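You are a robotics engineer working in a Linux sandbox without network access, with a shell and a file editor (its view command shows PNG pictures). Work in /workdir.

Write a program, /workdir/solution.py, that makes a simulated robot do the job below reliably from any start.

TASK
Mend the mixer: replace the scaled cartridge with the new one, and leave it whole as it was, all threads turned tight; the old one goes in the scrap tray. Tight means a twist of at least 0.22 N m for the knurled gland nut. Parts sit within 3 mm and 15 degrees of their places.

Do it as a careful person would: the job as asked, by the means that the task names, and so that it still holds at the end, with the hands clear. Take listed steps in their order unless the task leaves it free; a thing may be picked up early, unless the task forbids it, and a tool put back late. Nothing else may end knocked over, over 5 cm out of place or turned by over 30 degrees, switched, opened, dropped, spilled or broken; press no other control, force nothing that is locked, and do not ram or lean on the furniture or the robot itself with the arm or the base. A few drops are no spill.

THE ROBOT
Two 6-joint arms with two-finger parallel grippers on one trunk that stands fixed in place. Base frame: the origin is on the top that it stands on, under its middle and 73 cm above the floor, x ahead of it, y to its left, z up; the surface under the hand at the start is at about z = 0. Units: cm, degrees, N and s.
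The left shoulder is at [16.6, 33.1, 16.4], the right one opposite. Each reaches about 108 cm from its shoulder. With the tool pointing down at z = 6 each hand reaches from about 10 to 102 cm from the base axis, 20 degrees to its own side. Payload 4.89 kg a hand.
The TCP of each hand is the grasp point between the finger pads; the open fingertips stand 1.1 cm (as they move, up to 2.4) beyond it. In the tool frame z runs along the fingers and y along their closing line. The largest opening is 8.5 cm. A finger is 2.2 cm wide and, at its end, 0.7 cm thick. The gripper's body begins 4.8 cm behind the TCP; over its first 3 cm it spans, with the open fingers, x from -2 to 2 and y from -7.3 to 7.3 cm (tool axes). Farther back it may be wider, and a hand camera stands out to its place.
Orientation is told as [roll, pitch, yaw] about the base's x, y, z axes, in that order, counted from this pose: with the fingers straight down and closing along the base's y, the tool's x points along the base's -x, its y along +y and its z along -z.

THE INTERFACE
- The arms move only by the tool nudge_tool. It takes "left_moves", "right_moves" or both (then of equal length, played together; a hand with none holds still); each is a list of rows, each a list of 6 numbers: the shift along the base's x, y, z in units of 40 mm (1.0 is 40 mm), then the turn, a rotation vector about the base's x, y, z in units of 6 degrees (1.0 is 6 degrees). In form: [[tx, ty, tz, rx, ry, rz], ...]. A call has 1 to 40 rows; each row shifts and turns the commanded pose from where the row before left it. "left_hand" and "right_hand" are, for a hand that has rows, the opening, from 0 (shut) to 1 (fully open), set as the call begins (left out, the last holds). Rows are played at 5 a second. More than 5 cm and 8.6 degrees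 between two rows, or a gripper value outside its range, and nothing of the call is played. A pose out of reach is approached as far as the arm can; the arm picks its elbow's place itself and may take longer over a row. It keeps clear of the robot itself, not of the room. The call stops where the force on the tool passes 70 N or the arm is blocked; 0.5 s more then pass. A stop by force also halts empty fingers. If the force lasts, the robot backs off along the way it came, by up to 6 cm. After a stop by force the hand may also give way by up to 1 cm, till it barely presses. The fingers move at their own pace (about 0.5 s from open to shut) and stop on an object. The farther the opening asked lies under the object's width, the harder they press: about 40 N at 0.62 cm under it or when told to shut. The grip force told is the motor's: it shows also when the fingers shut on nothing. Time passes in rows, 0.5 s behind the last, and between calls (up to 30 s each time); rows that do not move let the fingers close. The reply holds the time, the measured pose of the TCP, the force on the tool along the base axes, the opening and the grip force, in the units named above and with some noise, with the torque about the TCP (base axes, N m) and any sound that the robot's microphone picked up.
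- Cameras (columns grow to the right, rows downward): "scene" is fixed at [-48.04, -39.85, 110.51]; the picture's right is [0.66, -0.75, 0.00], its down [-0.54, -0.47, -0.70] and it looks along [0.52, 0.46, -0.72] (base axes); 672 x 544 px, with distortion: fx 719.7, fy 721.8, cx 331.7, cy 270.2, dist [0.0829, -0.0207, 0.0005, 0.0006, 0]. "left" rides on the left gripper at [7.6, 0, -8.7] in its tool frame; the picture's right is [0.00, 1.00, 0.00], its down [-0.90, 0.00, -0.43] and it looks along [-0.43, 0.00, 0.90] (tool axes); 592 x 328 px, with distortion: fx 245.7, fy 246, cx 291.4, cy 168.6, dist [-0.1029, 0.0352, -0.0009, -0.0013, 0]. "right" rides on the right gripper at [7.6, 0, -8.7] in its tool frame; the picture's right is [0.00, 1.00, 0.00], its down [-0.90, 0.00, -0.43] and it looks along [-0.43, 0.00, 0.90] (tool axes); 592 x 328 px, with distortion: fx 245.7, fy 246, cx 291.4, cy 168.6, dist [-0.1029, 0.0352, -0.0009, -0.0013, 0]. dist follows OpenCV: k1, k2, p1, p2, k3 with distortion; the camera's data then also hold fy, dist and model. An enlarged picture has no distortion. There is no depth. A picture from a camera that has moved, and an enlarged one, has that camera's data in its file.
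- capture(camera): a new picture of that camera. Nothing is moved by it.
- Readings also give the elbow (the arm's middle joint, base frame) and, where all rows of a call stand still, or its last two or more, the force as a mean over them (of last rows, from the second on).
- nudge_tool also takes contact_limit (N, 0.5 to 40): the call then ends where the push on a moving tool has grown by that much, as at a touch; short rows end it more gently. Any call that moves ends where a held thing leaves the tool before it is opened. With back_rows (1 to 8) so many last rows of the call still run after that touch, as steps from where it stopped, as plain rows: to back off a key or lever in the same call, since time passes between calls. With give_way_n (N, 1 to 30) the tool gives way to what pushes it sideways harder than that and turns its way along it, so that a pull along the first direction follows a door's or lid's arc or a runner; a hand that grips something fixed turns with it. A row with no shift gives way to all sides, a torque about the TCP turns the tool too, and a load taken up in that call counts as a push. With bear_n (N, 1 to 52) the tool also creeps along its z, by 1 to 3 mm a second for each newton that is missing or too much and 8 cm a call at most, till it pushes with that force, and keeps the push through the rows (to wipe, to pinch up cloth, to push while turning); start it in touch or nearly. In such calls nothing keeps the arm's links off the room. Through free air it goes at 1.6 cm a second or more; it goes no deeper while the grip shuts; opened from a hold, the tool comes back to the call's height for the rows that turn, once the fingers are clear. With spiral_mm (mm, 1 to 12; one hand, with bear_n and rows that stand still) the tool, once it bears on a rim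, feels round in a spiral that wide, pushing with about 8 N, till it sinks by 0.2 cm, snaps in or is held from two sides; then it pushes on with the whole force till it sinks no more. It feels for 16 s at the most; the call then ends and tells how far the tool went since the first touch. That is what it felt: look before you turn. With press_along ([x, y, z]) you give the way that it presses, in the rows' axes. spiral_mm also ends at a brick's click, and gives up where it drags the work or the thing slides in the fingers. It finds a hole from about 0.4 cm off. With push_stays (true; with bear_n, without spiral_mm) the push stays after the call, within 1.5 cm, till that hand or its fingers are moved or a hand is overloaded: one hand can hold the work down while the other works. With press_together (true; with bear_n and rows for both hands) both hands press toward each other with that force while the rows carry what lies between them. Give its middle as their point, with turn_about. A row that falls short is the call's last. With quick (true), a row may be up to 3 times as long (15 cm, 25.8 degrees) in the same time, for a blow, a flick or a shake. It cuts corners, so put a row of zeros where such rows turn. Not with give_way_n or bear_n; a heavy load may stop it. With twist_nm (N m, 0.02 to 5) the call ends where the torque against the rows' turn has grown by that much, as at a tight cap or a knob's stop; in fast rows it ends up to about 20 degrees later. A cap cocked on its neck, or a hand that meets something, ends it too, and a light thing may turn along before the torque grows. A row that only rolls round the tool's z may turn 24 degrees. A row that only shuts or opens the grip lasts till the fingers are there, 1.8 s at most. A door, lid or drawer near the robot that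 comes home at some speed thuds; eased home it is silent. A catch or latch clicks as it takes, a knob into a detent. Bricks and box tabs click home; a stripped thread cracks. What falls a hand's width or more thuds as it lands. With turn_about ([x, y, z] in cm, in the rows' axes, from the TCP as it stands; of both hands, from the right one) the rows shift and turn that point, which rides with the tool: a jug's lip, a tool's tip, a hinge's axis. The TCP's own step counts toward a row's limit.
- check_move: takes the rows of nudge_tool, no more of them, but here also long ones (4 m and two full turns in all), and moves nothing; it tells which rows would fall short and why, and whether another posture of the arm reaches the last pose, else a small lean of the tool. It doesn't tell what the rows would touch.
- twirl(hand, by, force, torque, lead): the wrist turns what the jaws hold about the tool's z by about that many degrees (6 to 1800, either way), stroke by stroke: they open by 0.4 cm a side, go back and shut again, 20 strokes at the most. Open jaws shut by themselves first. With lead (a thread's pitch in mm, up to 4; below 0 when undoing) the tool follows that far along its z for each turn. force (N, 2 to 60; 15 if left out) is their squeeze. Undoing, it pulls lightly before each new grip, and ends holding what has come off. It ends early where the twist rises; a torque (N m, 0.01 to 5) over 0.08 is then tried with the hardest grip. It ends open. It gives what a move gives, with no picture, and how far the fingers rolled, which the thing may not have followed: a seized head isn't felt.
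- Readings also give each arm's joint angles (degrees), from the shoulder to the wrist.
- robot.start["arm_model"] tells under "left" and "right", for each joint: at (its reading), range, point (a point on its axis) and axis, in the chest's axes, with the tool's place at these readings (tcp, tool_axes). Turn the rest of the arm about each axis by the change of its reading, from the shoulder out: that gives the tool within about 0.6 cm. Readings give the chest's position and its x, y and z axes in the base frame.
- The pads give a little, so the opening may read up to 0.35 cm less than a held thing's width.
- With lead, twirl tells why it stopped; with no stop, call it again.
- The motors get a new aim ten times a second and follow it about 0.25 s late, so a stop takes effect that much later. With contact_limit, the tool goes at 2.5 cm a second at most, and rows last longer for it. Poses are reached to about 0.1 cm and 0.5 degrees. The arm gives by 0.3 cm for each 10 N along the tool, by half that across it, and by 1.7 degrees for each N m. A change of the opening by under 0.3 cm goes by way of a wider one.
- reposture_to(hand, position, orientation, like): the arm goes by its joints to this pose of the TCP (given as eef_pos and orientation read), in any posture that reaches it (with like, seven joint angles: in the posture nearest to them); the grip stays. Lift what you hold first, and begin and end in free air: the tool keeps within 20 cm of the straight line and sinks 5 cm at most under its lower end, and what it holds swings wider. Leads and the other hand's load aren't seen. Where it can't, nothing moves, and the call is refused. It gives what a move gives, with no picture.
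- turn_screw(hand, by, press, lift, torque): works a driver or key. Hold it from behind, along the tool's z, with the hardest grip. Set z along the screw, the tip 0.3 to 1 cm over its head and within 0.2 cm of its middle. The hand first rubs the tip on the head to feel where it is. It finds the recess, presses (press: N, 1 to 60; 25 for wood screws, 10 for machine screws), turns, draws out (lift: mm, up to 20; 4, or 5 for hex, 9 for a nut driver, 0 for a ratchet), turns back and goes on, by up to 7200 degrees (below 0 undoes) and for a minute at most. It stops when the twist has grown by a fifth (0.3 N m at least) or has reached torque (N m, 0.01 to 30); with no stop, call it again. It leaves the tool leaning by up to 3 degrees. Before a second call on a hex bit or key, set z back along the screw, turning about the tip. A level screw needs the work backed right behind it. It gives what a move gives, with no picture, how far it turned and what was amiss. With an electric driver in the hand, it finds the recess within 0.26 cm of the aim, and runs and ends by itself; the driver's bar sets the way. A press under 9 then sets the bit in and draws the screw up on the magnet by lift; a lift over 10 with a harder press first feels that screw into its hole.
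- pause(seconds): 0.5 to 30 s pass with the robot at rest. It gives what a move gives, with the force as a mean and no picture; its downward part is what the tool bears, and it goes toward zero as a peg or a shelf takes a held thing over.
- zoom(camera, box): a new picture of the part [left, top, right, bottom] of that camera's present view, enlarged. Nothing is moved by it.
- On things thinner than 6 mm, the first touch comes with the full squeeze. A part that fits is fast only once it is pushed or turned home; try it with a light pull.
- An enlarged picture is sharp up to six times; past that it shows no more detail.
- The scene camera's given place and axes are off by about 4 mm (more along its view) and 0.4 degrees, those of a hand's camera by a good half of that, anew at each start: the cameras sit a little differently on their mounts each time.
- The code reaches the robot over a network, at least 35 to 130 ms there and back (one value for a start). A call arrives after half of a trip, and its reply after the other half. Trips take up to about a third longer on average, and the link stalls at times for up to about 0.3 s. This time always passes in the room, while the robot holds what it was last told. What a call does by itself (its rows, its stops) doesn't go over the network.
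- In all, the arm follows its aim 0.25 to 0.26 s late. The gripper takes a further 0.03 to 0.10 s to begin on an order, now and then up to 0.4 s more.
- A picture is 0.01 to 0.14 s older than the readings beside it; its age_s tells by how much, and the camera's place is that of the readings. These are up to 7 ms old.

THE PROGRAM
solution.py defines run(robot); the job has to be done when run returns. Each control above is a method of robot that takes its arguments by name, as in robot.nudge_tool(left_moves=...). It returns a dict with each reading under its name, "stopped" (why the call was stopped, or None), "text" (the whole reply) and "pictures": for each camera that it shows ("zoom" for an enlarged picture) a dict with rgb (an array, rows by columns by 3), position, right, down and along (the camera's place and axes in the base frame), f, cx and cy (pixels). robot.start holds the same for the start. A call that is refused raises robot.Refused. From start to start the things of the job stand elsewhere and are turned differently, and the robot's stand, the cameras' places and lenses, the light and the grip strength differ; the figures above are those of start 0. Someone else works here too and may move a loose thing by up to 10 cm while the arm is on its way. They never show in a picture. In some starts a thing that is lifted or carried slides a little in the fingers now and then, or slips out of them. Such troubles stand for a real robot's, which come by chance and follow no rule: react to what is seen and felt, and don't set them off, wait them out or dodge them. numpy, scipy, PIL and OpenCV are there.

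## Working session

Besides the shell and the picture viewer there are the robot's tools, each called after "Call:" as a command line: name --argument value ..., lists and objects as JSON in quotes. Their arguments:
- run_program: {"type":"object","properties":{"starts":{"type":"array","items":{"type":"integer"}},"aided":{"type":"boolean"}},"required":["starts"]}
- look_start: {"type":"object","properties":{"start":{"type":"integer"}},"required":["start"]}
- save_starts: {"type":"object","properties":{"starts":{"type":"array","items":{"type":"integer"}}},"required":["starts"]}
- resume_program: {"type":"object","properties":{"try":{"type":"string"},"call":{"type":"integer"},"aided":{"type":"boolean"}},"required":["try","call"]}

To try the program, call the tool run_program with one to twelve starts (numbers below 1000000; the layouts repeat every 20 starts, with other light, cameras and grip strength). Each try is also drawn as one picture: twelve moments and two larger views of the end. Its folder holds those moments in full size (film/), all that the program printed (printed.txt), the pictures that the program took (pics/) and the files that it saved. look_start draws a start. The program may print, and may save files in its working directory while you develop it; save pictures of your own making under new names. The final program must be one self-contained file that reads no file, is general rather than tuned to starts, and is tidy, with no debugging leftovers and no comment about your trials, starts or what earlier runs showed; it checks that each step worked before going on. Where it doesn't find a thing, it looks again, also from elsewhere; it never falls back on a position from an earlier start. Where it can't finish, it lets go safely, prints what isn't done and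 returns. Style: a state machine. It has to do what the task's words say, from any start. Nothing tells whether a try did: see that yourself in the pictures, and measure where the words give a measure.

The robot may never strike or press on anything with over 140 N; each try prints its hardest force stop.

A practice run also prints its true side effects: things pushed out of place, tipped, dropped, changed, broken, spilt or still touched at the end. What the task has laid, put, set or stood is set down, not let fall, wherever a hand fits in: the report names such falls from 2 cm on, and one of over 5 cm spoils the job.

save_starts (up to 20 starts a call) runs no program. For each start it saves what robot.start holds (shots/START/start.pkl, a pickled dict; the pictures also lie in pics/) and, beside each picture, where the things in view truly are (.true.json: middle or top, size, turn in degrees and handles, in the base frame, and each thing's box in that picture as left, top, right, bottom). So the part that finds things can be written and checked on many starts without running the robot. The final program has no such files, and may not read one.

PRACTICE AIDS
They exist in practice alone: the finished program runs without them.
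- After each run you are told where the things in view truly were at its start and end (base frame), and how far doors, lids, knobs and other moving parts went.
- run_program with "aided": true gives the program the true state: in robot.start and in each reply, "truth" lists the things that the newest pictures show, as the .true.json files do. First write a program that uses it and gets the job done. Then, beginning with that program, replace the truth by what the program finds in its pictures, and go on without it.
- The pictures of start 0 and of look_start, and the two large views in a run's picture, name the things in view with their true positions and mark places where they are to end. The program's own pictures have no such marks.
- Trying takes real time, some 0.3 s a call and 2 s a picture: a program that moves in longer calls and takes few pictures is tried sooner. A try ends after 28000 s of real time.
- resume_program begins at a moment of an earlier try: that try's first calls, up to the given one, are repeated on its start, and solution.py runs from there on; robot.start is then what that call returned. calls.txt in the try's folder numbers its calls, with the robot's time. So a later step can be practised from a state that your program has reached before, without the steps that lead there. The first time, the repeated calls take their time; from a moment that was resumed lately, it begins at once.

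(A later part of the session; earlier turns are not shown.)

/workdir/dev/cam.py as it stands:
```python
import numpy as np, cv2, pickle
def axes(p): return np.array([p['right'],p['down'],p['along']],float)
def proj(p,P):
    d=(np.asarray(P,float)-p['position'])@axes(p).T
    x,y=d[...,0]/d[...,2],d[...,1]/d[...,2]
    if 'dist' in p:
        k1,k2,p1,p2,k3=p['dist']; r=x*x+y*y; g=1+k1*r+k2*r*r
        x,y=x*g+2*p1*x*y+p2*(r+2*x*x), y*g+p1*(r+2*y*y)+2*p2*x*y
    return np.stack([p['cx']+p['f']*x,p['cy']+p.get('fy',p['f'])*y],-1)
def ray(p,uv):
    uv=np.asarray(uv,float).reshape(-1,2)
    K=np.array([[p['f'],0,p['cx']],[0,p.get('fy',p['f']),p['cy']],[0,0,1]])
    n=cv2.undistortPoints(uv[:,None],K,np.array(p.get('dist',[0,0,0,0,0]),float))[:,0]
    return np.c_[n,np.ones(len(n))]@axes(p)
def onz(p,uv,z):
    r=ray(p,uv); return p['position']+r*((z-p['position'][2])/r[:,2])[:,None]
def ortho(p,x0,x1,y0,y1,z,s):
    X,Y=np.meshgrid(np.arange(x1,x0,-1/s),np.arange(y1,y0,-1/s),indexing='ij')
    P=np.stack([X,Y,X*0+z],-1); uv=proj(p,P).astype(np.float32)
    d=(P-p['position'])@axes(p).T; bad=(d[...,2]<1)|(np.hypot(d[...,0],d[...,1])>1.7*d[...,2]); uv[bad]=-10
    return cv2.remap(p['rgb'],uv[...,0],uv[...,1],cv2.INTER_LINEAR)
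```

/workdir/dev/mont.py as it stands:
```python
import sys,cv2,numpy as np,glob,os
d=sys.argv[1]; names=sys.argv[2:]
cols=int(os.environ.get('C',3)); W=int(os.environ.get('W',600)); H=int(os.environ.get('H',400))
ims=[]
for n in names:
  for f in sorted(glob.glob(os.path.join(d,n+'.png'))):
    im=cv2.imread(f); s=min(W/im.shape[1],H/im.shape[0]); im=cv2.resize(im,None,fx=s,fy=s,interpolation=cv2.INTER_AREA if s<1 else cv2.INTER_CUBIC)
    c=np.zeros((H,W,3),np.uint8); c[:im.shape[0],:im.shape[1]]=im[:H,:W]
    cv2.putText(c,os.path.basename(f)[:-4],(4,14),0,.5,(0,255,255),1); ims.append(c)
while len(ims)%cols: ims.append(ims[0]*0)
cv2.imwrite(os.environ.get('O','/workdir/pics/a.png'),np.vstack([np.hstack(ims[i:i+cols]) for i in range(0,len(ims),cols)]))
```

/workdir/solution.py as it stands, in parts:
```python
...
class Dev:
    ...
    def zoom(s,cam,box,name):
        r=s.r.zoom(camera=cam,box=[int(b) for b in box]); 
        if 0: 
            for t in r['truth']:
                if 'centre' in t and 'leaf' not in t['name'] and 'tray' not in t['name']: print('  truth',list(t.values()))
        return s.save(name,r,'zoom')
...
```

View /workdir/pics/a.png

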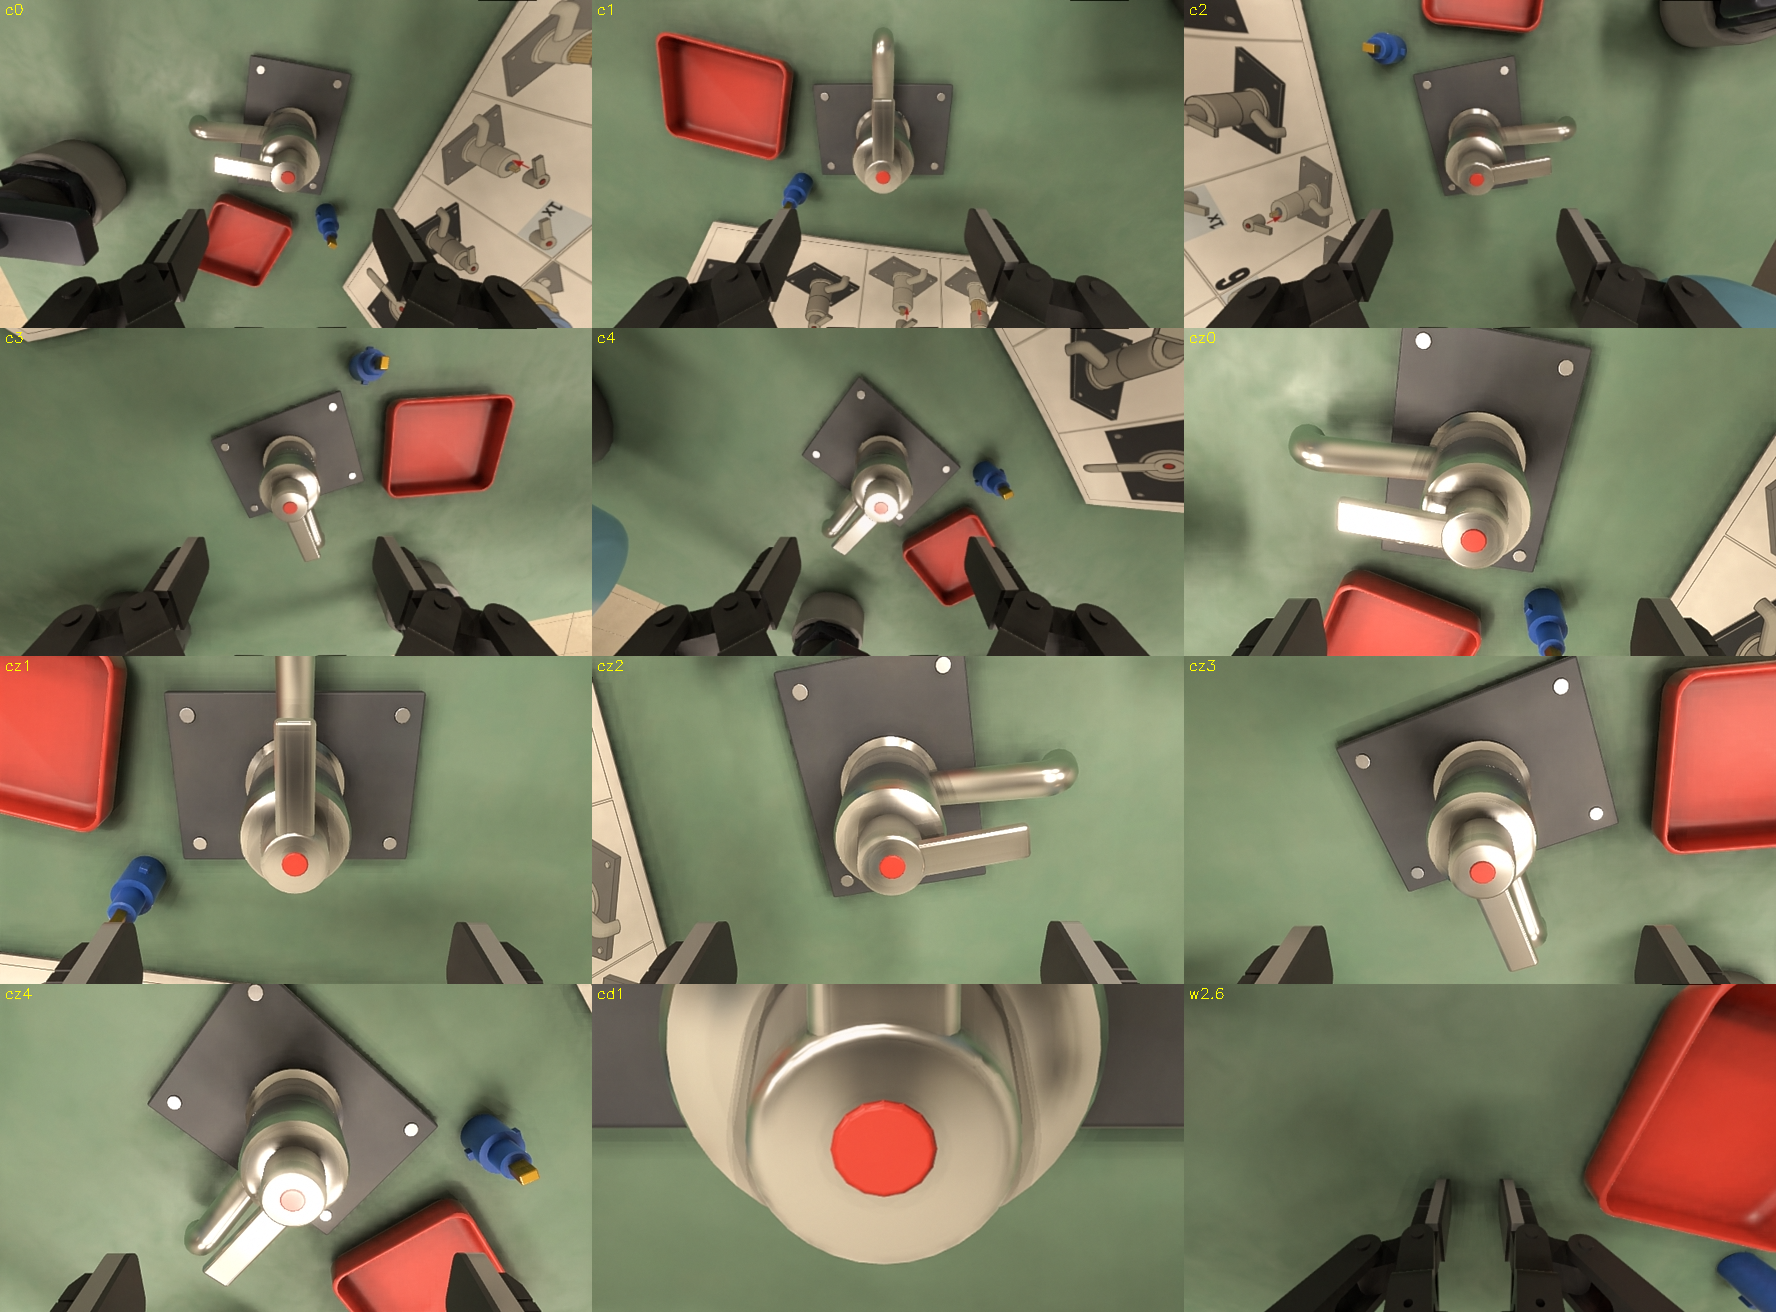

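```bash
cd /workdir && cat > dev/geo2.py <<'E'
import sys; sys.path.insert(0,'dev')
from cam import *
from scipy.optimize import least_squares
from scipy.spatial.transform import Rotation as Rot
np.set_printoptions(precision=3,suppress=True,linewidth=200)
L=lambda n: pickle.load(open(f'runs/014_start1/{n}.pkl','rb'))
M=np.array([24,10,0.])
obs=[]
man={0:[(1442-1200,353-340),(1587-1200,380-340),(1540-1200,572-340),(1493-1200,555-340)],1:[(190,60),(408,60),(202,190),(395,190),(298,211)],2:[(210,37),(355,9),(258,227),(304,213)],3:[(181,107),(382,30),(418,160),(237,220),(302,219)],4:[(259,9),(176,120),(417,147),(296,218)]}
for i,pts in man.items():
    p=L(f'cz{i}'); g=p['rgb'].astype(float)
    for k,(u,v) in enumerate(pts):
        u*=592/600;v*=592/600
        dot=k==len(pts)-1
        ch=(g[...,0]-g[...,1]) if dot else g.sum(2)
        Y,X=np.mgrid[:328,:592]; rr=np.hypot(X-u,Y-v); R=17 if dot else 11
        a=np.median(ch[rr<4]); b=np.median(ch[(rr>R-1)&(rr<R+1)])
        m=(rr<R)&(ch>(a+b)/2); c=np.array([X[m].mean(),Y[m].mean()])
        P=onz(p,c,11.1 if dot else .8)[0]-M
        obs.append((p,c,dot,np.sign(P[:2])))
s_,c_=np.sin(np.radians(25.5)),np.cos(np.radians(25.5))
A0=np.array([[0,1,0],[-c_,0,-s_],[-s_,0,c_]])
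def cor(p,x):
    st=p['state']; R=Rot.from_euler('xyz',st['right_orientation'],degrees=True).as_matrix()@np.diag([-1,1,-1])
    q=dict(p); B=Rot.from_rotvec(x[3:6]).as_matrix()@A0
    q['position']=st['right_eef_pos']+R@(x[:3]+[7.55,0,-8.68]); q['right'],q['down'],q['along']=B@R.T; return q
for mode in ['free','fixz','nomount']:
  def res(x):
    r=[]
    for p,c,dot,s in obs:
        P=np.array([x[10],x[11],0])+M+([x[12],x[13],x[9]] if dot else [s[0]*x[6],s[1]*x[7],x[8]])
        r+=list(proj(cor(p,x),P)-c+x[14:16])
    return np.r_[r,(x[8]-.8)*(100 if mode=='fixz' else 1),x[:6]*(1000 if mode=='nomount' else 1),x[14:16]*(100 if mode!='nomount' else 0.1)]
  s=least_squares(res,np.r_[np.zeros(6),3.6,5,.8,11.1,0,0,0,0,0,0]); print(mode,s.x,np.degrees(s.x[3:6]),'\n',np.round(s.fun,1))
E
python3 dev/geo2.py; python3 - <<'E'
import pickle,numpy as np
np.set_printoptions(precision=3,suppress=True,linewidth=200)
for i in range(20):
    s=pickle.load(open(f'/workdir/shots/{i}/start.pkl','rb'))
    from scipy.spatial.transform import Rotation as Rot
    o=[]
    for h in ['right','left']:
        p=s['pictures'][h]; R=Rot.from_euler('xyz',s[h+'_orientation'],degrees=True).as_matrix()@np.diag([-1,1,-1])
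        A=np.array([p['right'],p['down'],p['along']])@R
        s_,c_=np.sin(np.radians(25.5)),np.cos(np.radians(25.5));A0=np.array([[0,1,0],[-c_,0,-s_],[-s_,0,c_]])
        o+=[(np.array(p['position'])-s[h+'_eef_pos'])@R,Rot.from_matrix(A.T@A0).as_rotvec(degrees=True),p['f'],p['cx'],p['cy']]
    print(i,*o)
E
```

```text
free [ 0.493  0.073 -0.178  0.004  0.    -0.003  3.855  5.894  0.607 10.827 -0.014 -0.024 -0.094  0.003  0.     0.   ] [ 0.211  0.023 -0.147] 
 [-0.5  0.3 -0.5 -0.2  0.3 -0.5 -0.5 -0.5  0.2 -0.1  0.4 -0.2  0.2 -0.8  0.  -0.5 -0.1 -0.2 -0.2  0.1 -0.   0.1 -0.9  1.5 -0.1  0.7 -0.2 -0.3  0.3 -0.2 -0.2 -0.2 -0.3 -0.5 -0.1 -0.4  0.4  0.4  0.6
  0.3  0.4  0.6  0.8  0.4 -0.2  0.5  0.1 -0.2  0.   0.  -0.   0.   0. ]
fixz [ 0.443  0.072 -0.202  0.004  0.    -0.003  3.83   5.855  0.8   10.949 -0.014 -0.025 -0.093  0.003  0.     0.   ] [ 0.219  0.023 -0.147] 
 [-0.5  0.3 -0.5 -0.2  0.3 -0.5 -0.5 -0.5  0.2 -0.1  0.4 -0.2  0.2 -0.8  0.  -0.5 -0.1 -0.2 -0.2  0.1 -0.   0.1 -0.9  1.5 -0.1  0.7 -0.2 -0.3  0.3 -0.2 -0.2 -0.2 -0.3 -0.5 -0.1 -0.4  0.4  0.4  0.6
  0.3  0.4  0.6  0.8  0.4 -0.   0.4  0.1 -0.2  0.   0.  -0.   0.   0. ]
nomount [ 0.     0.     0.     0.     0.    -0.     3.706  5.665  1.303 11.292 -0.013 -0.025 -0.089  0.002 -1.353  1.981] [ 0.     0.003 -0.027] 
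 [-0.2  0.  -0.6 -0.1 -0.2 -0.2 -0.3 -0.6  0.4 -0.5  0.3 -0.1 -0.1 -0.8 -0.4 -0.2  0.3 -0.2  0.1 -0.2  0.1  0.1 -1.4  1.7  0.3  0.7 -0.1 -0.6  0.3 -0.2 -0.6  0.1 -0.8 -0.4  0.2 -0.4  0.7  0.3  0.6
  0.1  0.1  0.9  1.1  0.5  0.5  0.   0.   0.   0.   0.  -0.5 -0.1  0.2]
0 [ 7.67 -0.04 -8.68] [-0.124 -0.055  0.005] 245.7 291.4 168.6 [ 7.58  0.05 -8.7 ] [-0.085 -0.037 -0.007] 245.7 291.4 168.6
1 [ 7.72 -0.05 -8.66] [-0.046 -0.094 -0.047] 245.7 291.4 168.6 [ 7.57  0.04 -8.72] [-0.002 -0.094 -0.061] 245.7 291.4 168.6
2 [ 7.48  0.08 -8.68] [0.011 0.065 0.005] 245.7 291.4 168.6 [ 7.53 -0.02 -8.73] [0.022 0.065 0.023] 245.7 291.4 168.6
3 [ 7.43  0.   -8.69] [-0.003 -0.004 -0.001] 245.7 291.4 168.6 [ 7.56 -0.04 -8.71] [0.018 0.011 0.031] 245.7 291.4 168.6
4 [ 7.42  -0.005 -8.65 ] [ 0.041 -0.121  0.071] 245.7 291.4 168.6 [ 7.58 -0.04 -8.73] [ 0.034 -0.073  0.047] 245.7 291.4 168.6
5 [ 7.46  0.09 -8.65] [-0.023  0.078  0.049] 245.7 291.4 168.6 [ 7.51 -0.01 -8.7 ] [-0.003  0.07   0.039] 245.7 291.4 168.6
6 [ 7.7  -0.07 -8.64] [ 0.029 -0.032 -0.035] 245.7 291.4 168.6 [ 7.62  0.06 -8.71] [-0.    -0.03  -0.051] 245.7 291.4 168.6
7 [ 7.47   0.055 -8.68 ] [-0.02   0.006  0.078] 245.7 291.4 168.6 [ 7.52 -0.03 -8.7 ] [-0.008 -0.007  0.034] 245.7 291.4 168.6
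8 [ 7.57  0.12 -8.68] [-0.007  0.07   0.004] 245.7 291.4 168.6 [ 7.53  0.   -8.68] [ 0.011  0.073 -0.034] 245.7 291.4 168.6
9 [ 7.68 -0.14 -8.67] [-0.008 -0.05  -0.099] 245.7 291.4 168.6 [ 7.6   0.03 -8.73] [-0.009 -0.045 -0.084] 245.7 291.4 168.6
10 [ 7.43  0.02 -8.7 ] [0.086 0.019 0.179] 245.7 291.4 168.6 [ 7.55 -0.04 -8.67] [0.075 0.032 0.174] 245.7 291.4 168.6
11 [ 7.5   0.08 -8.69] [0.103 0.075 0.05 ] 245.7 291.4 168.6 [ 7.55 -0.01 -8.7 ] [0.09  0.083 0.059] 245.7 291.4 168.6
12 [ 7.485  0.01  -8.723] [-0.036  0.006  0.067] 245.7 291.4 168.6 [ 7.59 -0.03 -8.71] [-0.017 -0.068  0.05 ] 245.7 291.4 168.6
13 [ 7.71  0.1  -8.67] [ 0.    -0.007  0.   ] 245.7 291.4 168.6 [ 7.55  0.06 -8.73] [0.022 0.001 0.023] 245.7 291.4 168.6
14 [ 7.73 -0.03 -8.67] [-0.022  0.083 -0.011] 245.7 291.4 168.6 [ 7.6   0.03 -8.72] [-0.005  0.152 -0.001] 245.7 291.4 168.6
15 [ 7.47  0.02 -8.66] [-0.093  0.037  0.024] 245.7 291.4 168.6 [ 7.54 -0.04 -8.7 ] [-0.05   0.045  0.019] 245.7 291.4 168.6
16 [ 7.695 -0.095 -8.664] [0.046 0.086 0.024] 245.7 291.4 168.6 [ 7.61  0.07 -8.69] [ 0.039  0.037 -0.003] 245.7 291.4 168.6
17 [ 7.535 -0.12  -8.693] [-0.033  0.08  -0.055] 245.7 291.4 168.6 [ 7.6  -0.02 -8.73] [-0.022  0.021 -0.039] 245.7 291.4 168.6
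18 [ 7.48 -0.15 -8.68] [-0.032 -0.084  0.011] 245.7 291.4 168.6 [ 7.6  -0.04 -8.73] [-0.023 -0.094  0.01 ] 245.7 291.4 168.6
19 [ 7.56 -0.11 -8.67] [-0.018 -0.03   0.053] 245.7 291.4 168.6 [ 7.6  -0.03 -8.72] [-0.01   0.021  0.076] 245.7 291.4 168.6
```

```bash
cd /workdir && python3 - <<'E'
import pickle,json,glob,numpy as np
s=pickle.load(open('shots/1/start.pkl','rb'))
print(s.keys())
print(json.dumps(s['arm_model']['right'],default=lambda a:np.round(a,3).tolist()))
for i in range(20):
    T={}
    for f in glob.glob(f'shots/{i}/pics/*.true.json'):
        j=json.load(open(f)); j=j if isinstance(j,list) else j.get('things',j)
        for t in j:
            if 'centre' in t: T[t['name']]=t
    s=pickle.load(open(f'shots/{i}/start.pkl','rb'))
    print(i,' | '.join(f"{n[:9]} {T[n]['centre'][:2]} {T[n]['yaw']:.0f}" for n in ['chrome dome','new cartridge','scrap tray','mixer leaflet'] if n in T),s['right_eef_pos'],s['left_eef_pos'])
E
```

```text
dict_keys(['stopped', 'text', 't', 'left_eef_pos', 'left_orientation', 'left_contact_force', 'left_ft_torque', 'left_width', 'left_gripper_force', 'left_joint angles', 'left_elbow', 'right_eef_pos', 'right_orientation', 'right_contact_force', 'right_ft_torque', 'right_width', 'right_gripper_force', 'right_joint angles', 'right_elbow', 'chest position', 'chest axes', 'pictures', 'arm_model'])
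{"at": [28.83, 7.51, 0.0, 76.33, 83.86, 90.0, 28.83], "range": [[-170.0, 170.0], [-95.0, 112.0], [0.0, 0.0], [2.0, 164.0], [-66.0, 273.0], [-170.0, 170.0], [-175.0, 175.0]], "point": [[6.0, -42.0, 0.0], [-0.65, -29.91, 0.0], [-0.65, -29.91, 0.0], [10.53, -38.71, 42.14], [44.67, -19.91, 46.35], [38.55, -8.79, 46.35], [47.31, -3.96, 36.35]], "axis": [[0.0, 0.0, 1.0], [-0.4822, 0.876, 0.0], [0.0, 0.0, 0.0], [-0.4822, 0.876, 0.0], [0.4822, -0.876, 0.0], [-0.876, -0.4822, -0.0005], [0.0004, 0.0002, -1.0]], "slides": [false, false, false, false, false, false, false], "tcp": [47.32, -3.96, 22.15], "tool_axes": [[-1.0, 0.0, -0.0004], [0.0, 1.0, 0.0002], [0.0004, 0.0002, -1.0]]}
0 chrome do [24.0, 20.0] -90 | new cartr [9.2, 16.3] 48 | scrap tra [25.0, -1.6] 17 | mixer lea [51.1, 28.3] -95 [38.72, 3.21, 33.02] [43.09, 65.2, 36.37]
1 chrome do [24.0, 10.0] -90 | new cartr [30.3, 0.4] -23 | mixer lea [49.1, 6.5] -100 [47.3, -3.96, 38.55] [45.16, 33.25, 35.35]
2 chrome do [34.0, 20.0] -90 | new cartr [30.2, 32.4] 69 | scrap tra [18.8, 4.2] 100 | mixer lea [54.5, 21.1] -76 [38.7, 3.34, 31.88] [42.26, 50.67, 37.01]
3 chrome do [34.0, 15.0] -90 | scrap tra [24.5, -13.9] -55 | mixer lea [55.2, 19.3] -74 [55.23, -9.99, 31.45] [56.45, 45.1, 31.18]
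4 chrome do [29.0, 10.0] -90 | new cartr [12.4, -7.9] -108 | scrap tra [28.6, -5.0] 8 | mixer lea [56.4, 0.1] -88 [55.63, -7.04, 30.04] [54.15, 40.67, 33.73]
5 chrome do [34.0, 5.0] -90 | new cartr [22.0, -6.4] -164 | scrap tra [35.9, -16.3] 29 | mixer lea [60.2, 4.6] -86 [53.16, -17.94, 32.95] [48.6, 28.01, 33.65]
6 chrome do [24.0, 20.0] -90 | new cartr [14.9, 3.9] -138 | scrap tra [27.2, -2.4] 5 | mixer lea [45.9, 20.9] -88 [38.43, 5.6, 33.15] [31.52, 78.78, 28.77]
7 chrome do [34.0, 20.0] -90 | new cartr [28.5, 32.5] -173 | scrap tra [31.5, -2.2] -70 | mixer lea [57.2, 14.3] -85 [38.25, 6.72, 37.61] [46.43, 48.06, 37.73]
8 chrome do [29.0, 20.0] -90 | new cartr [29.1, 8.8] 67 | scrap tra [29.1, -13.8] -68 | mixer lea [49.6, 15.9] -90 [55.95, 4.27, 30.45] [56.57, 56.62, 31.11]
9 chrome do [29.0, 5.0] -90 | new cartr [24.0, -29.6] -174 | scrap tra [34.5, -26.9] -87 | mixer lea [53.3, 9.3] -100 [60.31, -32.3, 31.09] [52.15, 20.66, 32.0]
10 chrome do [24.0, 15.0] -90 | new cartr [9.9, 2.1] 169 | scrap tra [18.9, -10.8] -122 | mixer lea [40.5, 18.8] -86 [47.23, 4.62, 29.31] [45.4, 48.97, 36.98]
11 chrome do [34.0, 5.0] -90 | new cartr [20.2, 1.1] 40 | scrap tra [33.5, -22.1] -170 | mixer lea [54.7, 9.6] -94 [51.31, -22.69, 29.78] [51.54, 30.38, 30.46]
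12 chrome do [34.0, 15.0] -90 | new cartr [44.9, 18.1] 87 | scrap tra [32.2, -14.1] -79 | mixer lea [59.2, 22.1] -93 [56.0, -3.61, 31.15] [46.09, 47.15, 31.38]
13 chrome do [34.0, 10.0] -90 | new cartr [40.3, 10.0] -34 | scrap tra [29.6, -11.3] -64 | mixer lea [56.5, 3.4] -97 [57.85, -14.9, 28.09] [46.59, 39.02, 35.05]
14 chrome do [29.0, 10.0] -90 | new cartr [30.2, -4.8] -47 | mixer lea [52.4, 9.9] -78 [46.69, -8.65, 36.71] [60.59, 37.21, 34.48]
15 chrome do [24.0, 5.0] -90 | new cartr [20.2, -9.3] -98 | scrap tra [32.1, -23.5] -73 | mixer lea [43.7, 14.1] -72 [52.02, -21.05, 36.48] [53.42, 17.15, 31.64]
16 chrome do [24.0, 5.0] -90 | new cartr [31.0, 12.4] -164 | mixer lea [47.1, 2.8] -88 [54.83, -11.82, 29.84] [50.49, 24.43, 38.71]
17 chrome do [34.0, 10.0] -90 | scrap tra [33.9, -8.8] 98 | mixer lea [60.5, 15.1] -82 [55.99, -3.8, 34.76] [48.82, 39.69, 37.09]
18 chrome do [29.0, 15.0] -90 | new cartr [10.5, 0.4] -16 | mixer lea [48.6, 23.8] -99 [56.05, 2.57, 30.83] [47.94, 49.08, 34.71]
19 chrome do [34.0, 20.0] -90 | new cartr [40.4, 5.2] 158 | mixer lea [58.1, 14.5] -84 [56.1, -1.96, 33.5] [51.99, 56.23, 33.27]
```

```bash
cd /workdir && ls runs/005_start1 runs/008_start1 runs/009_start1 | grep -v pkl | tr '\n' ' '; C=4 W=480 H=266 python3 dev/mont.py runs '005_start1/[a-e]*' '008_start1/[a-e]*' '009_start1/[a-e]*'; python3 -c "
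import cv2;print(cv2.imread('/workdir/pics/a.png').shape)"
```

```text
runs/005_start1: a0.png a1.png a2.png a3.png a4.png a5.png a6.png calls.txt film film.png pics printed.txt solution.py  runs/008_start1: a0.png a1.png a2.png a3.png a4.png a5.png a6.png a7.png a8.png b0.png b1.png b2.png calls.txt film film.png pics printed.txt solution.py  runs/009_start1: a0.png a1.png a2.png a3.png a4.png a5.png a6.png a7.png a8.png calls.txt film film.png pics printed.txt solution.py (1862, 1920, 3)
```

View /workdir/pics/a.png

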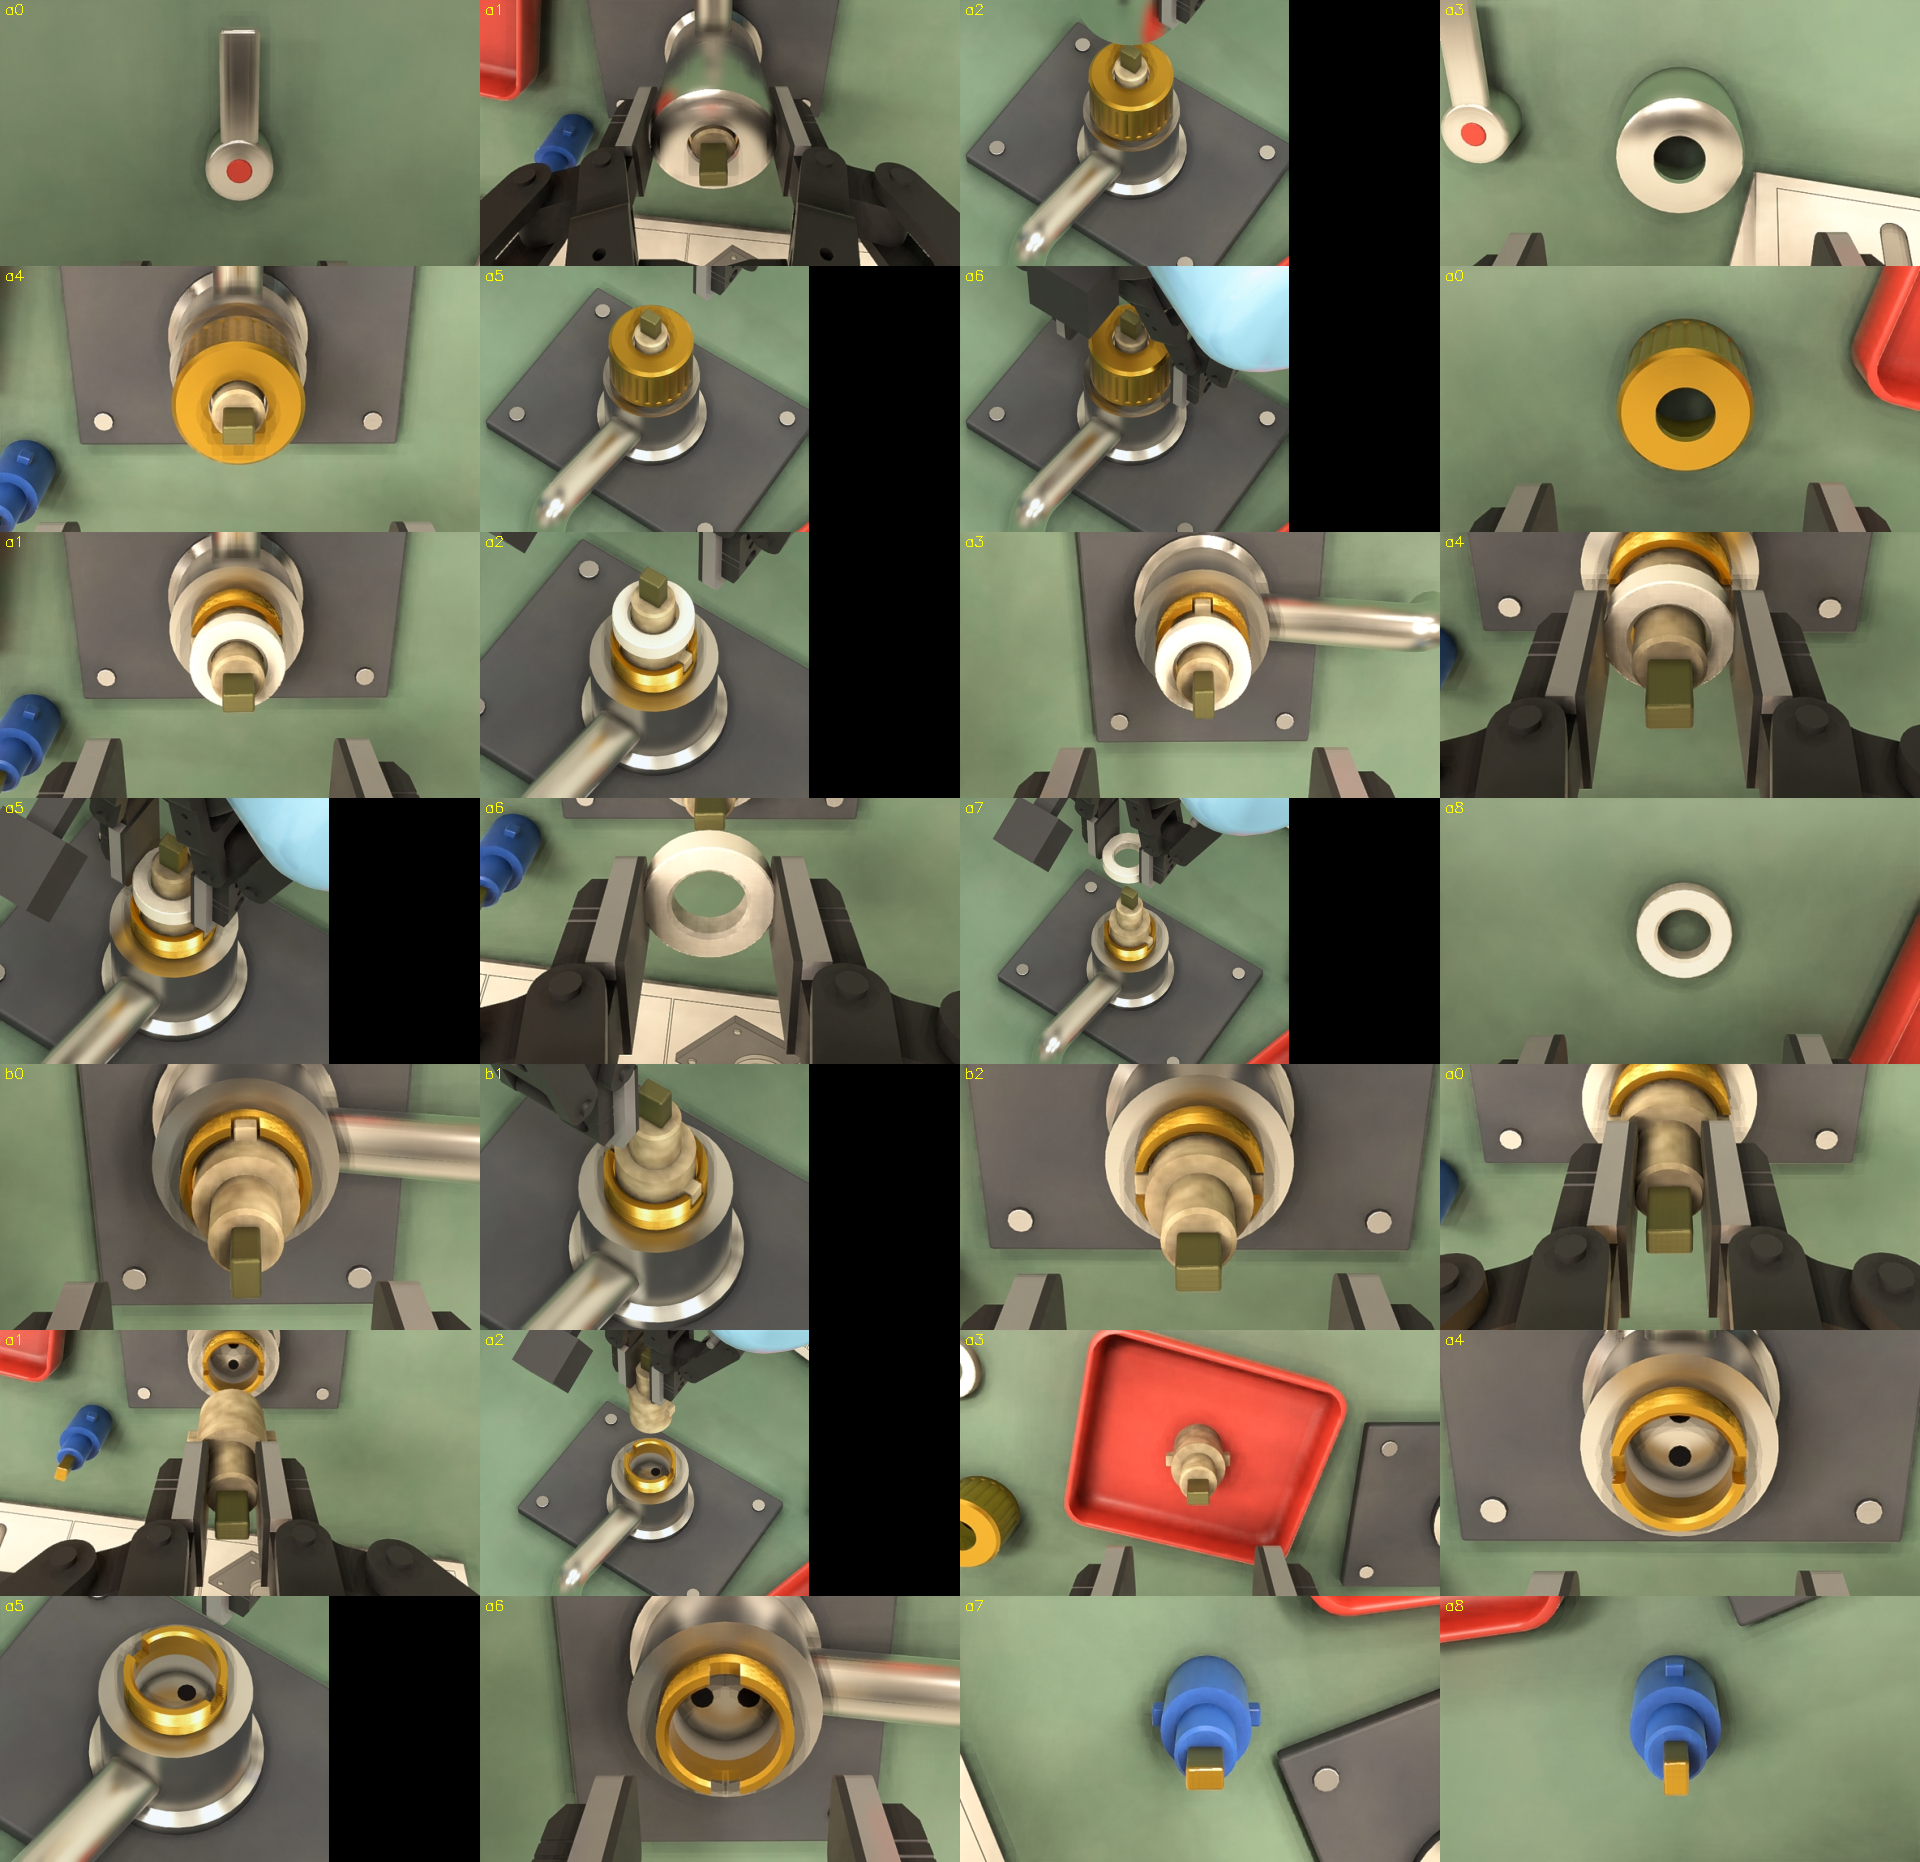

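```bash
mkdir -p /workdir/src && cd /workdir && cat > dev/harness.py <<'E'


# ---- development harness (not part of the final program) ----
import pickle as _pk
class _Spy:
    def __init__(s, robot):
        s._r = robot; s.start = robot.start; s.Refused = robot.Refused; s.n = 0; s.tag = ''; s.log = open('log.txt', 'w'); s.last = robot.start
    def __getattr__(s, name):
        f = getattr(s._r, name)
        def g(**k):
            r = f(**k)
            if name != 'check_move': s.n += 1
            if 'right_eef_pos' in r: s.last = r
            kk = {a: (len(b) if 'moves' in a else (round(b, 2) if isinstance(b, float) else b)) for a, b in k.items()}
            h = 'left' if 'left_moves' in k and 'right_moves' not in k else 'right'
            if r.get('pictures'):
                for key, p in r['pictures'].items():
                    q = dict(p); q['rgb'] = cv2.imencode('.png', p['rgb'])[1]
                    q['state'] = {a: b for a, b in s.last.items() if a not in ('pictures', 'text', 'arm_model', 'truth')}
                    q['truth'] = r.get('truth'); q['camera'] = k.get('camera'); q['tag'] = s.tag; q['own'] = 'right_eef_pos' in r
                    _pk.dump(q, open('%03d_%s.pkl' % (s.n, s.tag), 'wb'))
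                s.log.write('%d %s %s %s\n' % (s.n, name, s.tag, kk))
            elif name == 'check_move':
                if 'every row' not in r['text']: s.log.write('   check %s\n' % r['text'][:200].replace('\n', ' '))
            else:
                extra = [l for l in r['text'].split('\n') if not l.startswith(('t:', 'left_', 'right_', 'chest', 'right joints', 'left joints'))]
                s.log.write('%d %s %s t=%s p=%s o=%s F=%s T=%s w=%s gf=%s %s\n' % (s.n, name[:5], kk, r['t'], r[h+'_eef_pos'], r[h+'_orientation'], r[h+'_contact_force'], r[h+'_ft_torque'], r[h+'_width'], r[h+'_gripper_force'],
                    ' | '.join(extra).replace("the force on the tool changed by as much as was asked; the commanded pose now lies on the row's line, as far along as the tool got", 'CONTACT')))
            s.log.flush()
            return r
        return g
_run = run
def run(robot):
    import builtins
    spy = _Spy(robot)
    def _print(*a, **k):
        builtins.print('[%d]' % spy.n, *a); spy.log.write('## ' + ' '.join(map(str, a)) + '\n')
    globals()['print'] = _print
    _run(spy)
E
cat > dev/p1.py <<'E'
import math
import numpy as np, cv2
from scipy.spatial.transform import Rotation as Rot
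DOWN = np.diag([-1., 1., -1.])
def attitude(yaw, pitch=0.):
    return Rot.from_euler('ZY', [yaw, pitch], degrees=True).as_matrix() @ DOWN
def wrap(a, period=360.):
    return (a + period / 2) % period - period / 2
class Arm:
    def __init__(self, robot, side):
        self.robot, self.side = robot, side
        self.sign = 1 if side == 'right' else -1
        self.base = np.array(robot.start['arm_model'][side]['point'][0][:2])
        self.read(robot.start); self.resync()
    def read(self, reply):
        get = lambda k: reply[f'{self.side}_{k}']
        self.pos = np.array(get('eef_pos'), float)
        self.rot = Rot.from_euler('xyz', get('orientation'), degrees=True).as_matrix() @ DOWN
        self.force, self.torque = np.array(get('contact_force')), np.array(get('ft_torque'))
        self.width, self.squeeze, self.joints = get('width'), get('gripper_force'), get('joint angles')
        self.reply = reply
        return reply
    def resync(self):
        self.aim, self.aim_rot = self.pos.copy(), self.rot.copy()
        rough = self.sign * (self.joints[0] - self.joints[6])
        self.yaw = rough + wrap(math.degrees(math.atan2(-self.rot[0, 1], self.rot[1, 1])) - rough)
    def heading(self, pos):
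        d = np.array(pos[:2]) - self.base
        return math.degrees(math.atan2(d[1], d[0]) - self.sign * math.asin(min(1, 13.3 / np.hypot(*d))))
    def unwrap(self, yaw, pos, period=360.):
        h = self.heading(pos); return h + wrap(yaw - h, period)
    def rows(self, start, end, step):
        (p0, r0, y0), (p1, r1, y1) = start, end
        spin = lambda a: Rot.from_euler('z', a, degrees=True)
        rest = (spin(y0 - y1) * Rot.from_matrix(r1 @ r0.T)).as_rotvec()
        n = int(max(1, math.ceil(np.linalg.norm(p1 - p0) / step), math.ceil((abs(y1 - y0) + math.degrees(np.linalg.norm(rest))) / 8)))
        way = [spin((y1 - y0) * t) * Rot.from_rotvec(rest * t) for t in np.linspace(0, 1, n + 1)]
        return [[*((p1 - p0) / n / 4), *((b * a.inv()).as_rotvec(degrees=True) / 6)] for a, b in zip(way, way[1:])]
    def nudge(self, rows, opening=None, **k):
        k[self.side + '_moves'] = [[float(v) for v in r] for r in rows]
        if opening is not None: k[self.side + '_hand'] = float(np.clip(opening / 8.5, 0, 1))
        return self.read(self.robot.nudge_tool(**k))
    def move(self, pos, yaw=None, pitch=0., step=4., **k):
        yaw = self.yaw if yaw is None else yaw
        end = np.array(pos, float), attitude(yaw, pitch), yaw
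        rows = self.rows((self.aim, self.aim_rot, self.yaw), end, step)
        for i in range(0, len(rows), 40):
            r = self.nudge(rows[i:i + 40], **k)
            if r['stopped']: break
        self.aim, self.aim_rot, self.yaw = end
        if r['stopped'] and 'contact_limit' in k and abs(self.pos[:2]-self.aim[:2]).max()<.3: self.aim[2]=self.pos[2]
        elif r['stopped'] or np.linalg.norm(self.pos - self.aim) > .8: self.resync()
        elif step <= .5: self.aim[:2] += .3 * (self.pos - self.aim)[:2]
        return r
    def can(self, *poses):
        rows = []; a = (self.aim, self.aim_rot, self.yaw)
        for pos, yaw, pitch in poses:
            b = np.array(pos, float), attitude(yaw, pitch), yaw
            rr = np.array(self.rows(a, b, 4)); a = b
            k = math.ceil(len(rr) / 10)
            rows += [rr[i:i + k].sum(0).tolist() for i in range(0, len(rr), k)]
        t = self.robot.check_move(**{self.side + '_moves': rows})['text']
        return 'every row is in reach' in t
    def grip(self, opening):
        return self.nudge([[0] * 6], opening=opening)

H = 16.
PARTS = {'lever': (11.55, 2.57, 2.6), 'dome': (8.5, 3.5, 4.7), 'nut': (8.4, 3.0, 4.0), 'ring': (9.6, 2.41, 2.9), 'scaled': (9.9, 6.29, 1.6), 'new': (9.9, 5.9, 1.6)}
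def run(robot):
    R, L = Arm(robot, 'right'), Arm(robot, 'left')
    T = {}
    def note(r):
        for t in r['truth']:
            if 'centre' in t:
                for k in list(PARTS) + ['tray', 'leaflet']:
                    if k in t['name']:
                        if k in T and k != held[0] and np.linalg.norm(np.array(T[k]['centre']) - t['centre']) > .5: print('MOVED', k, T[k]['centre'], '->', t['centre'], t['yaw'], t['tilt'])
                        T[k] = t
    held = [None]
    def snap(tag, at=None, half=4.):
        robot.tag = tag
        if at is None: r = robot.capture(camera='right')
        else:
            c = R.pos + R.rot @ [7.55, 0, -8.68]; A = np.array([[0, 1, 0], [-.9025, 0, -.431], [-.431, 0, .9025]]) @ R.rot.T
            d = A @ (np.array(at) - c); u, v = 291.4 + 245.7 * d[0] / d[2], 168.6 + 246 * d[1] / d[2]; a = half * 245.7 / d[2]; b = a * 592 / 328
            u = np.clip(u, b, 592 - b); v = np.clip(v, a, 328 - a)
            r = robot.zoom(camera='right', box=[int(u - b), int(v - a), int(u + b), int(v + a)])
        note(r); return r
    def inhand(k, tag):
        r = snap(tag + '_' + k, R.pos + [0, 0, -1], 3.6)
        if not any(k in t['name'] for t in r['truth']): snap('lost_' + k); robot.tag = 'scene'; note(robot.capture(camera='scene'))
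        t = T[k]; print(tag, k, 'rel', np.round((np.array(t['centre']) - R.pos) @ R.rot, 2), 'yaw', round(wrap(t['yaw'] - R.yaw)), 'tilt', t['tilt'], 'w', R.width, 'gf', R.squeeze)
        if R.width < 1: print('DROPPED', k, t); robot.pause(seconds=2); R.move([*R.aim[:2], 25], opening=8.5); snap('drop'); robot.tag = 'scene'; note(robot.capture(camera='scene')); print(T[k]); raise StopIteration
    def axis(k):
        c = np.array(T[k]['centre'][:2])
        return c - 1.95 * np.array([math.sin(math.radians(T[k]['yaw'])), -math.cos(math.radians(T[k]['yaw']))]) if k == 'lever' else c
    def travel(xy, yaw, z=H, **k):
        if R.aim[2] < H - .3: R.move([*R.aim[:2], H], step=2.5)
        R.move([*xy, z], yaw, **k)
    def down(xy, z, opening=None):
        R.move([*xy, z + 3.5], step=2.5, opening=opening); return R.move([*xy, z], step=.35, contact_limit=6)
    def setdown(k, xy, yaw):
        travel(xy, yaw); inhand(k, 'carried'); R.move([*xy, PARTS[k][1] + 1.5], step=2.5); R.move([*xy, PARTS[k][1] - .3], step=.15, contact_limit=4)
        print('set', k, R.pos); R.grip(PARTS[k][2] + 2); R.move([*xy, 11], step=2.5); snap('parked_' + k, [*xy, 1.5]); held[0] = None; print('  ', T[k]['centre'], T[k]['tilt'])
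    def fetch(k):
        for i in range(3):
            xy = axis(k)
            yaws = [R.unwrap(T[k]['yaw'] + 90, xy)] if k == 'lever' else [R.unwrap(y, xy) for y in [0, 30, -30, 60, 90, -60, 120, -90, 150, 180, -120, -150]]
            z = PARTS[k][1] + (.05 if k != 'new' else 0)
            for yaw in yaws:
                if R.can(([*R.aim[:2], max(H, R.aim[2])], R.yaw, 0), ([*xy, H], yaw, 0), ([*xy, z], yaw, 0)): break
            else: print('CANNOT REACH', k, xy); raise StopIteration
            travel(xy, yaw, opening=8.5); snap('wide_' + k); 
            if np.linalg.norm(axis(k) - xy) > 1: continue
            R.move([*xy, z + 8], step=2.5); snap('table_' + k, [*xy, z / 2 + .5], 4.5)
            if np.linalg.norm(axis(k) - xy) > 1: continue
            down(axis(k), z, PARTS[k][2] + 2); R.grip(0); held[0] = k; inhand(k, 'gripped')
            R.move([*R.aim[:2], H], step=2.5); inhand(k, 'lifted'); return
    try:
        note(robot.start)
        L.move([*L.pos[:2], 42]); R.move([*R.pos[:2], 42])
        L.move([22, 64, 42], 90)
        for i, (xy, yaw) in enumerate([((32, -16), 0), ((32, 6), 0), ((32, 26), 0)]):
            R.move([*xy, 36], yaw); snap('survey')
        M = axis('dome'); print('mixer', M, {k: (T[k]['centre'][:2], T[k]['yaw']) for k in ['new', 'tray', 'leaflet']})
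        R.move([*M, 36], 0)
        for yaw, z, off in [(0, 26, (0, 0)), (-60, 17, (0, 0)), (60, 15.5, (0, -3)), (150, 17, (0, 0)), (0, 16, (0, 0))]:
            if R.can(([*(M + off), z], yaw, 0)): R.move([*(M + off), z], yaw); snap('cal', [*M, 4], 8.5)
            else: print('no cal', yaw)
        def boxd(P, t, size):
            a = math.radians(t['yaw']); d = P - t['centre'][:2]; l = np.abs(np.c_[d @ [math.cos(a), math.sin(a)], d @ [-math.sin(a), math.cos(a)]]) - np.array(size[:2]) / 2
            return np.linalg.norm(np.maximum(l, 0), axis=1)
        def spot():
            P = np.mgrid[14:50:1., -35:40:1.].reshape(2, -1).T
            d = [boxd(P, T['tray'], [12, 10]) + 1, boxd(P, T['leaflet'], [42, 19.3]) - 2, boxd(P, dict(centre=M - [2.3, 0], yaw=0), [14.6, 14]), np.hypot(*P.T) - 12, np.hypot(*(P - R.base).T) - 20]
            d += [np.hypot(*(P - T[k]['centre'][:2]).T) - 3 for k in PARTS if k in T and k != held[0]]
            P = P[np.min(d, 0) > 5.5]
            for p in P[np.argsort(np.hypot(*(P - M).T))][::3]:
                if R.can(([*p, H], 0, 0), ([*p, 2.4], 0, 0)): return p
        for k in ['lever', 'dome', 'nut', 'ring', 'scaled']:
            travel(M, 0, opening=8.5); R.move([*M, PARTS[k][0] + 6], step=2); snap('on_' + k, [*M, 8], 4.5)
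            down(M, PARTS[k][0], PARTS[k][2] + 2); held[0] = k
            if k == 'nut':
                for i in range(8):
                    r = R.read(robot.twirl(hand='right', by=360*TW, force=30, lead=-1.5)); R.resync()
                    if r['stopped']: break
                print('nut off', i, r['stopped'], R.pos, R.yaw, R.width)
            R.grip(0); inhand(k, 'gripped')
            R.move([*M, R.aim[2] + 1.5], step=.3); R.move([*M, H], step=1.5); inhand(k, 'lifted')
            if k == 'scaled':
                xy = np.array(T['tray']['centre'][:2]); yaw = [y for y in [0, 45, -45, 90, -90, 135] if R.can(([*xy, H], y, 0), ([*xy, 6], y, 0))][0]
                travel(xy, yaw); snap('tray'); setdown(k, np.array(T['tray']['centre'][:2]), yaw)
            else: setdown(k, spot(), 0)
        travel(M, 0, opening=8.5); snap('on_empty', [*M, 6], 4.5)
        for k in ['new', 'ring', 'nut', 'dome', 'lever']:
            fetch(k)
            yaw = wrap(R.yaw - T[k]['yaw'] - 90, 180) if k == 'new' else R.yaw - T[k]['yaw'] - 90 if k == 'lever' else 0
            yaw = R.unwrap(yaw, M)
            travel(M, yaw); inhand(k, 'carried')
            off = axis(k) - R.pos[:2]; xy = M - (off if np.abs(off).max() > .12 else 0)
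            z = PARTS[k][0] + .05
            R.move([*xy, {'new': 12.6, 'ring': 13.3, 'nut': 13.9, 'dome': 14.4, 'lever': 13.5}[k]], step=.5); inhand(k, 'above')
            R.move([*xy, z - .2], step=.15, contact_limit=5); print('fit', k, R.pos, 'want', z, R.force)
            if R.pos[2] > z + (.65 if k == 'nut' else .35):
                r = R.nudge([[0] * 6] * 3, bear_n=10, spiral_mm=3); R.resync(); print('spiral', R.pos, r['text'].split('\n')[-1])
            if k in ('dome', 'lever'):
                r = R.nudge([[0] * 6] * 10, bear_n=18); R.resync(); print('press', R.pos, R.force, [l for l in r['text'].split('\n') if 'heard' in l])
            inhand(k, 'fitted')
            if k == 'nut':
                for i in range(8):
                    r = R.read(robot.twirl(hand='right', by=-360*TW, force=20, lead=1.5, torque=.3)); R.resync()
                    if r['stopped']: break
                print('nut on', i, r['stopped'], R.pos, R.yaw, R.width)
            R.grip(PARTS[k][2] + 2); R.move([*R.aim[:2], PARTS[k][0] + 6], step=2); snap('back_' + k, [*M, 8], 4.5); held[0] = None; print('  ', T[k])
        R.move([*M, 28], 0, opening=8.5); snap('end')
    except StopIteration: pass
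TW=-1
E
cat dev/p1.py dev/harness.py > solution.py
```

```text
(no output)
```

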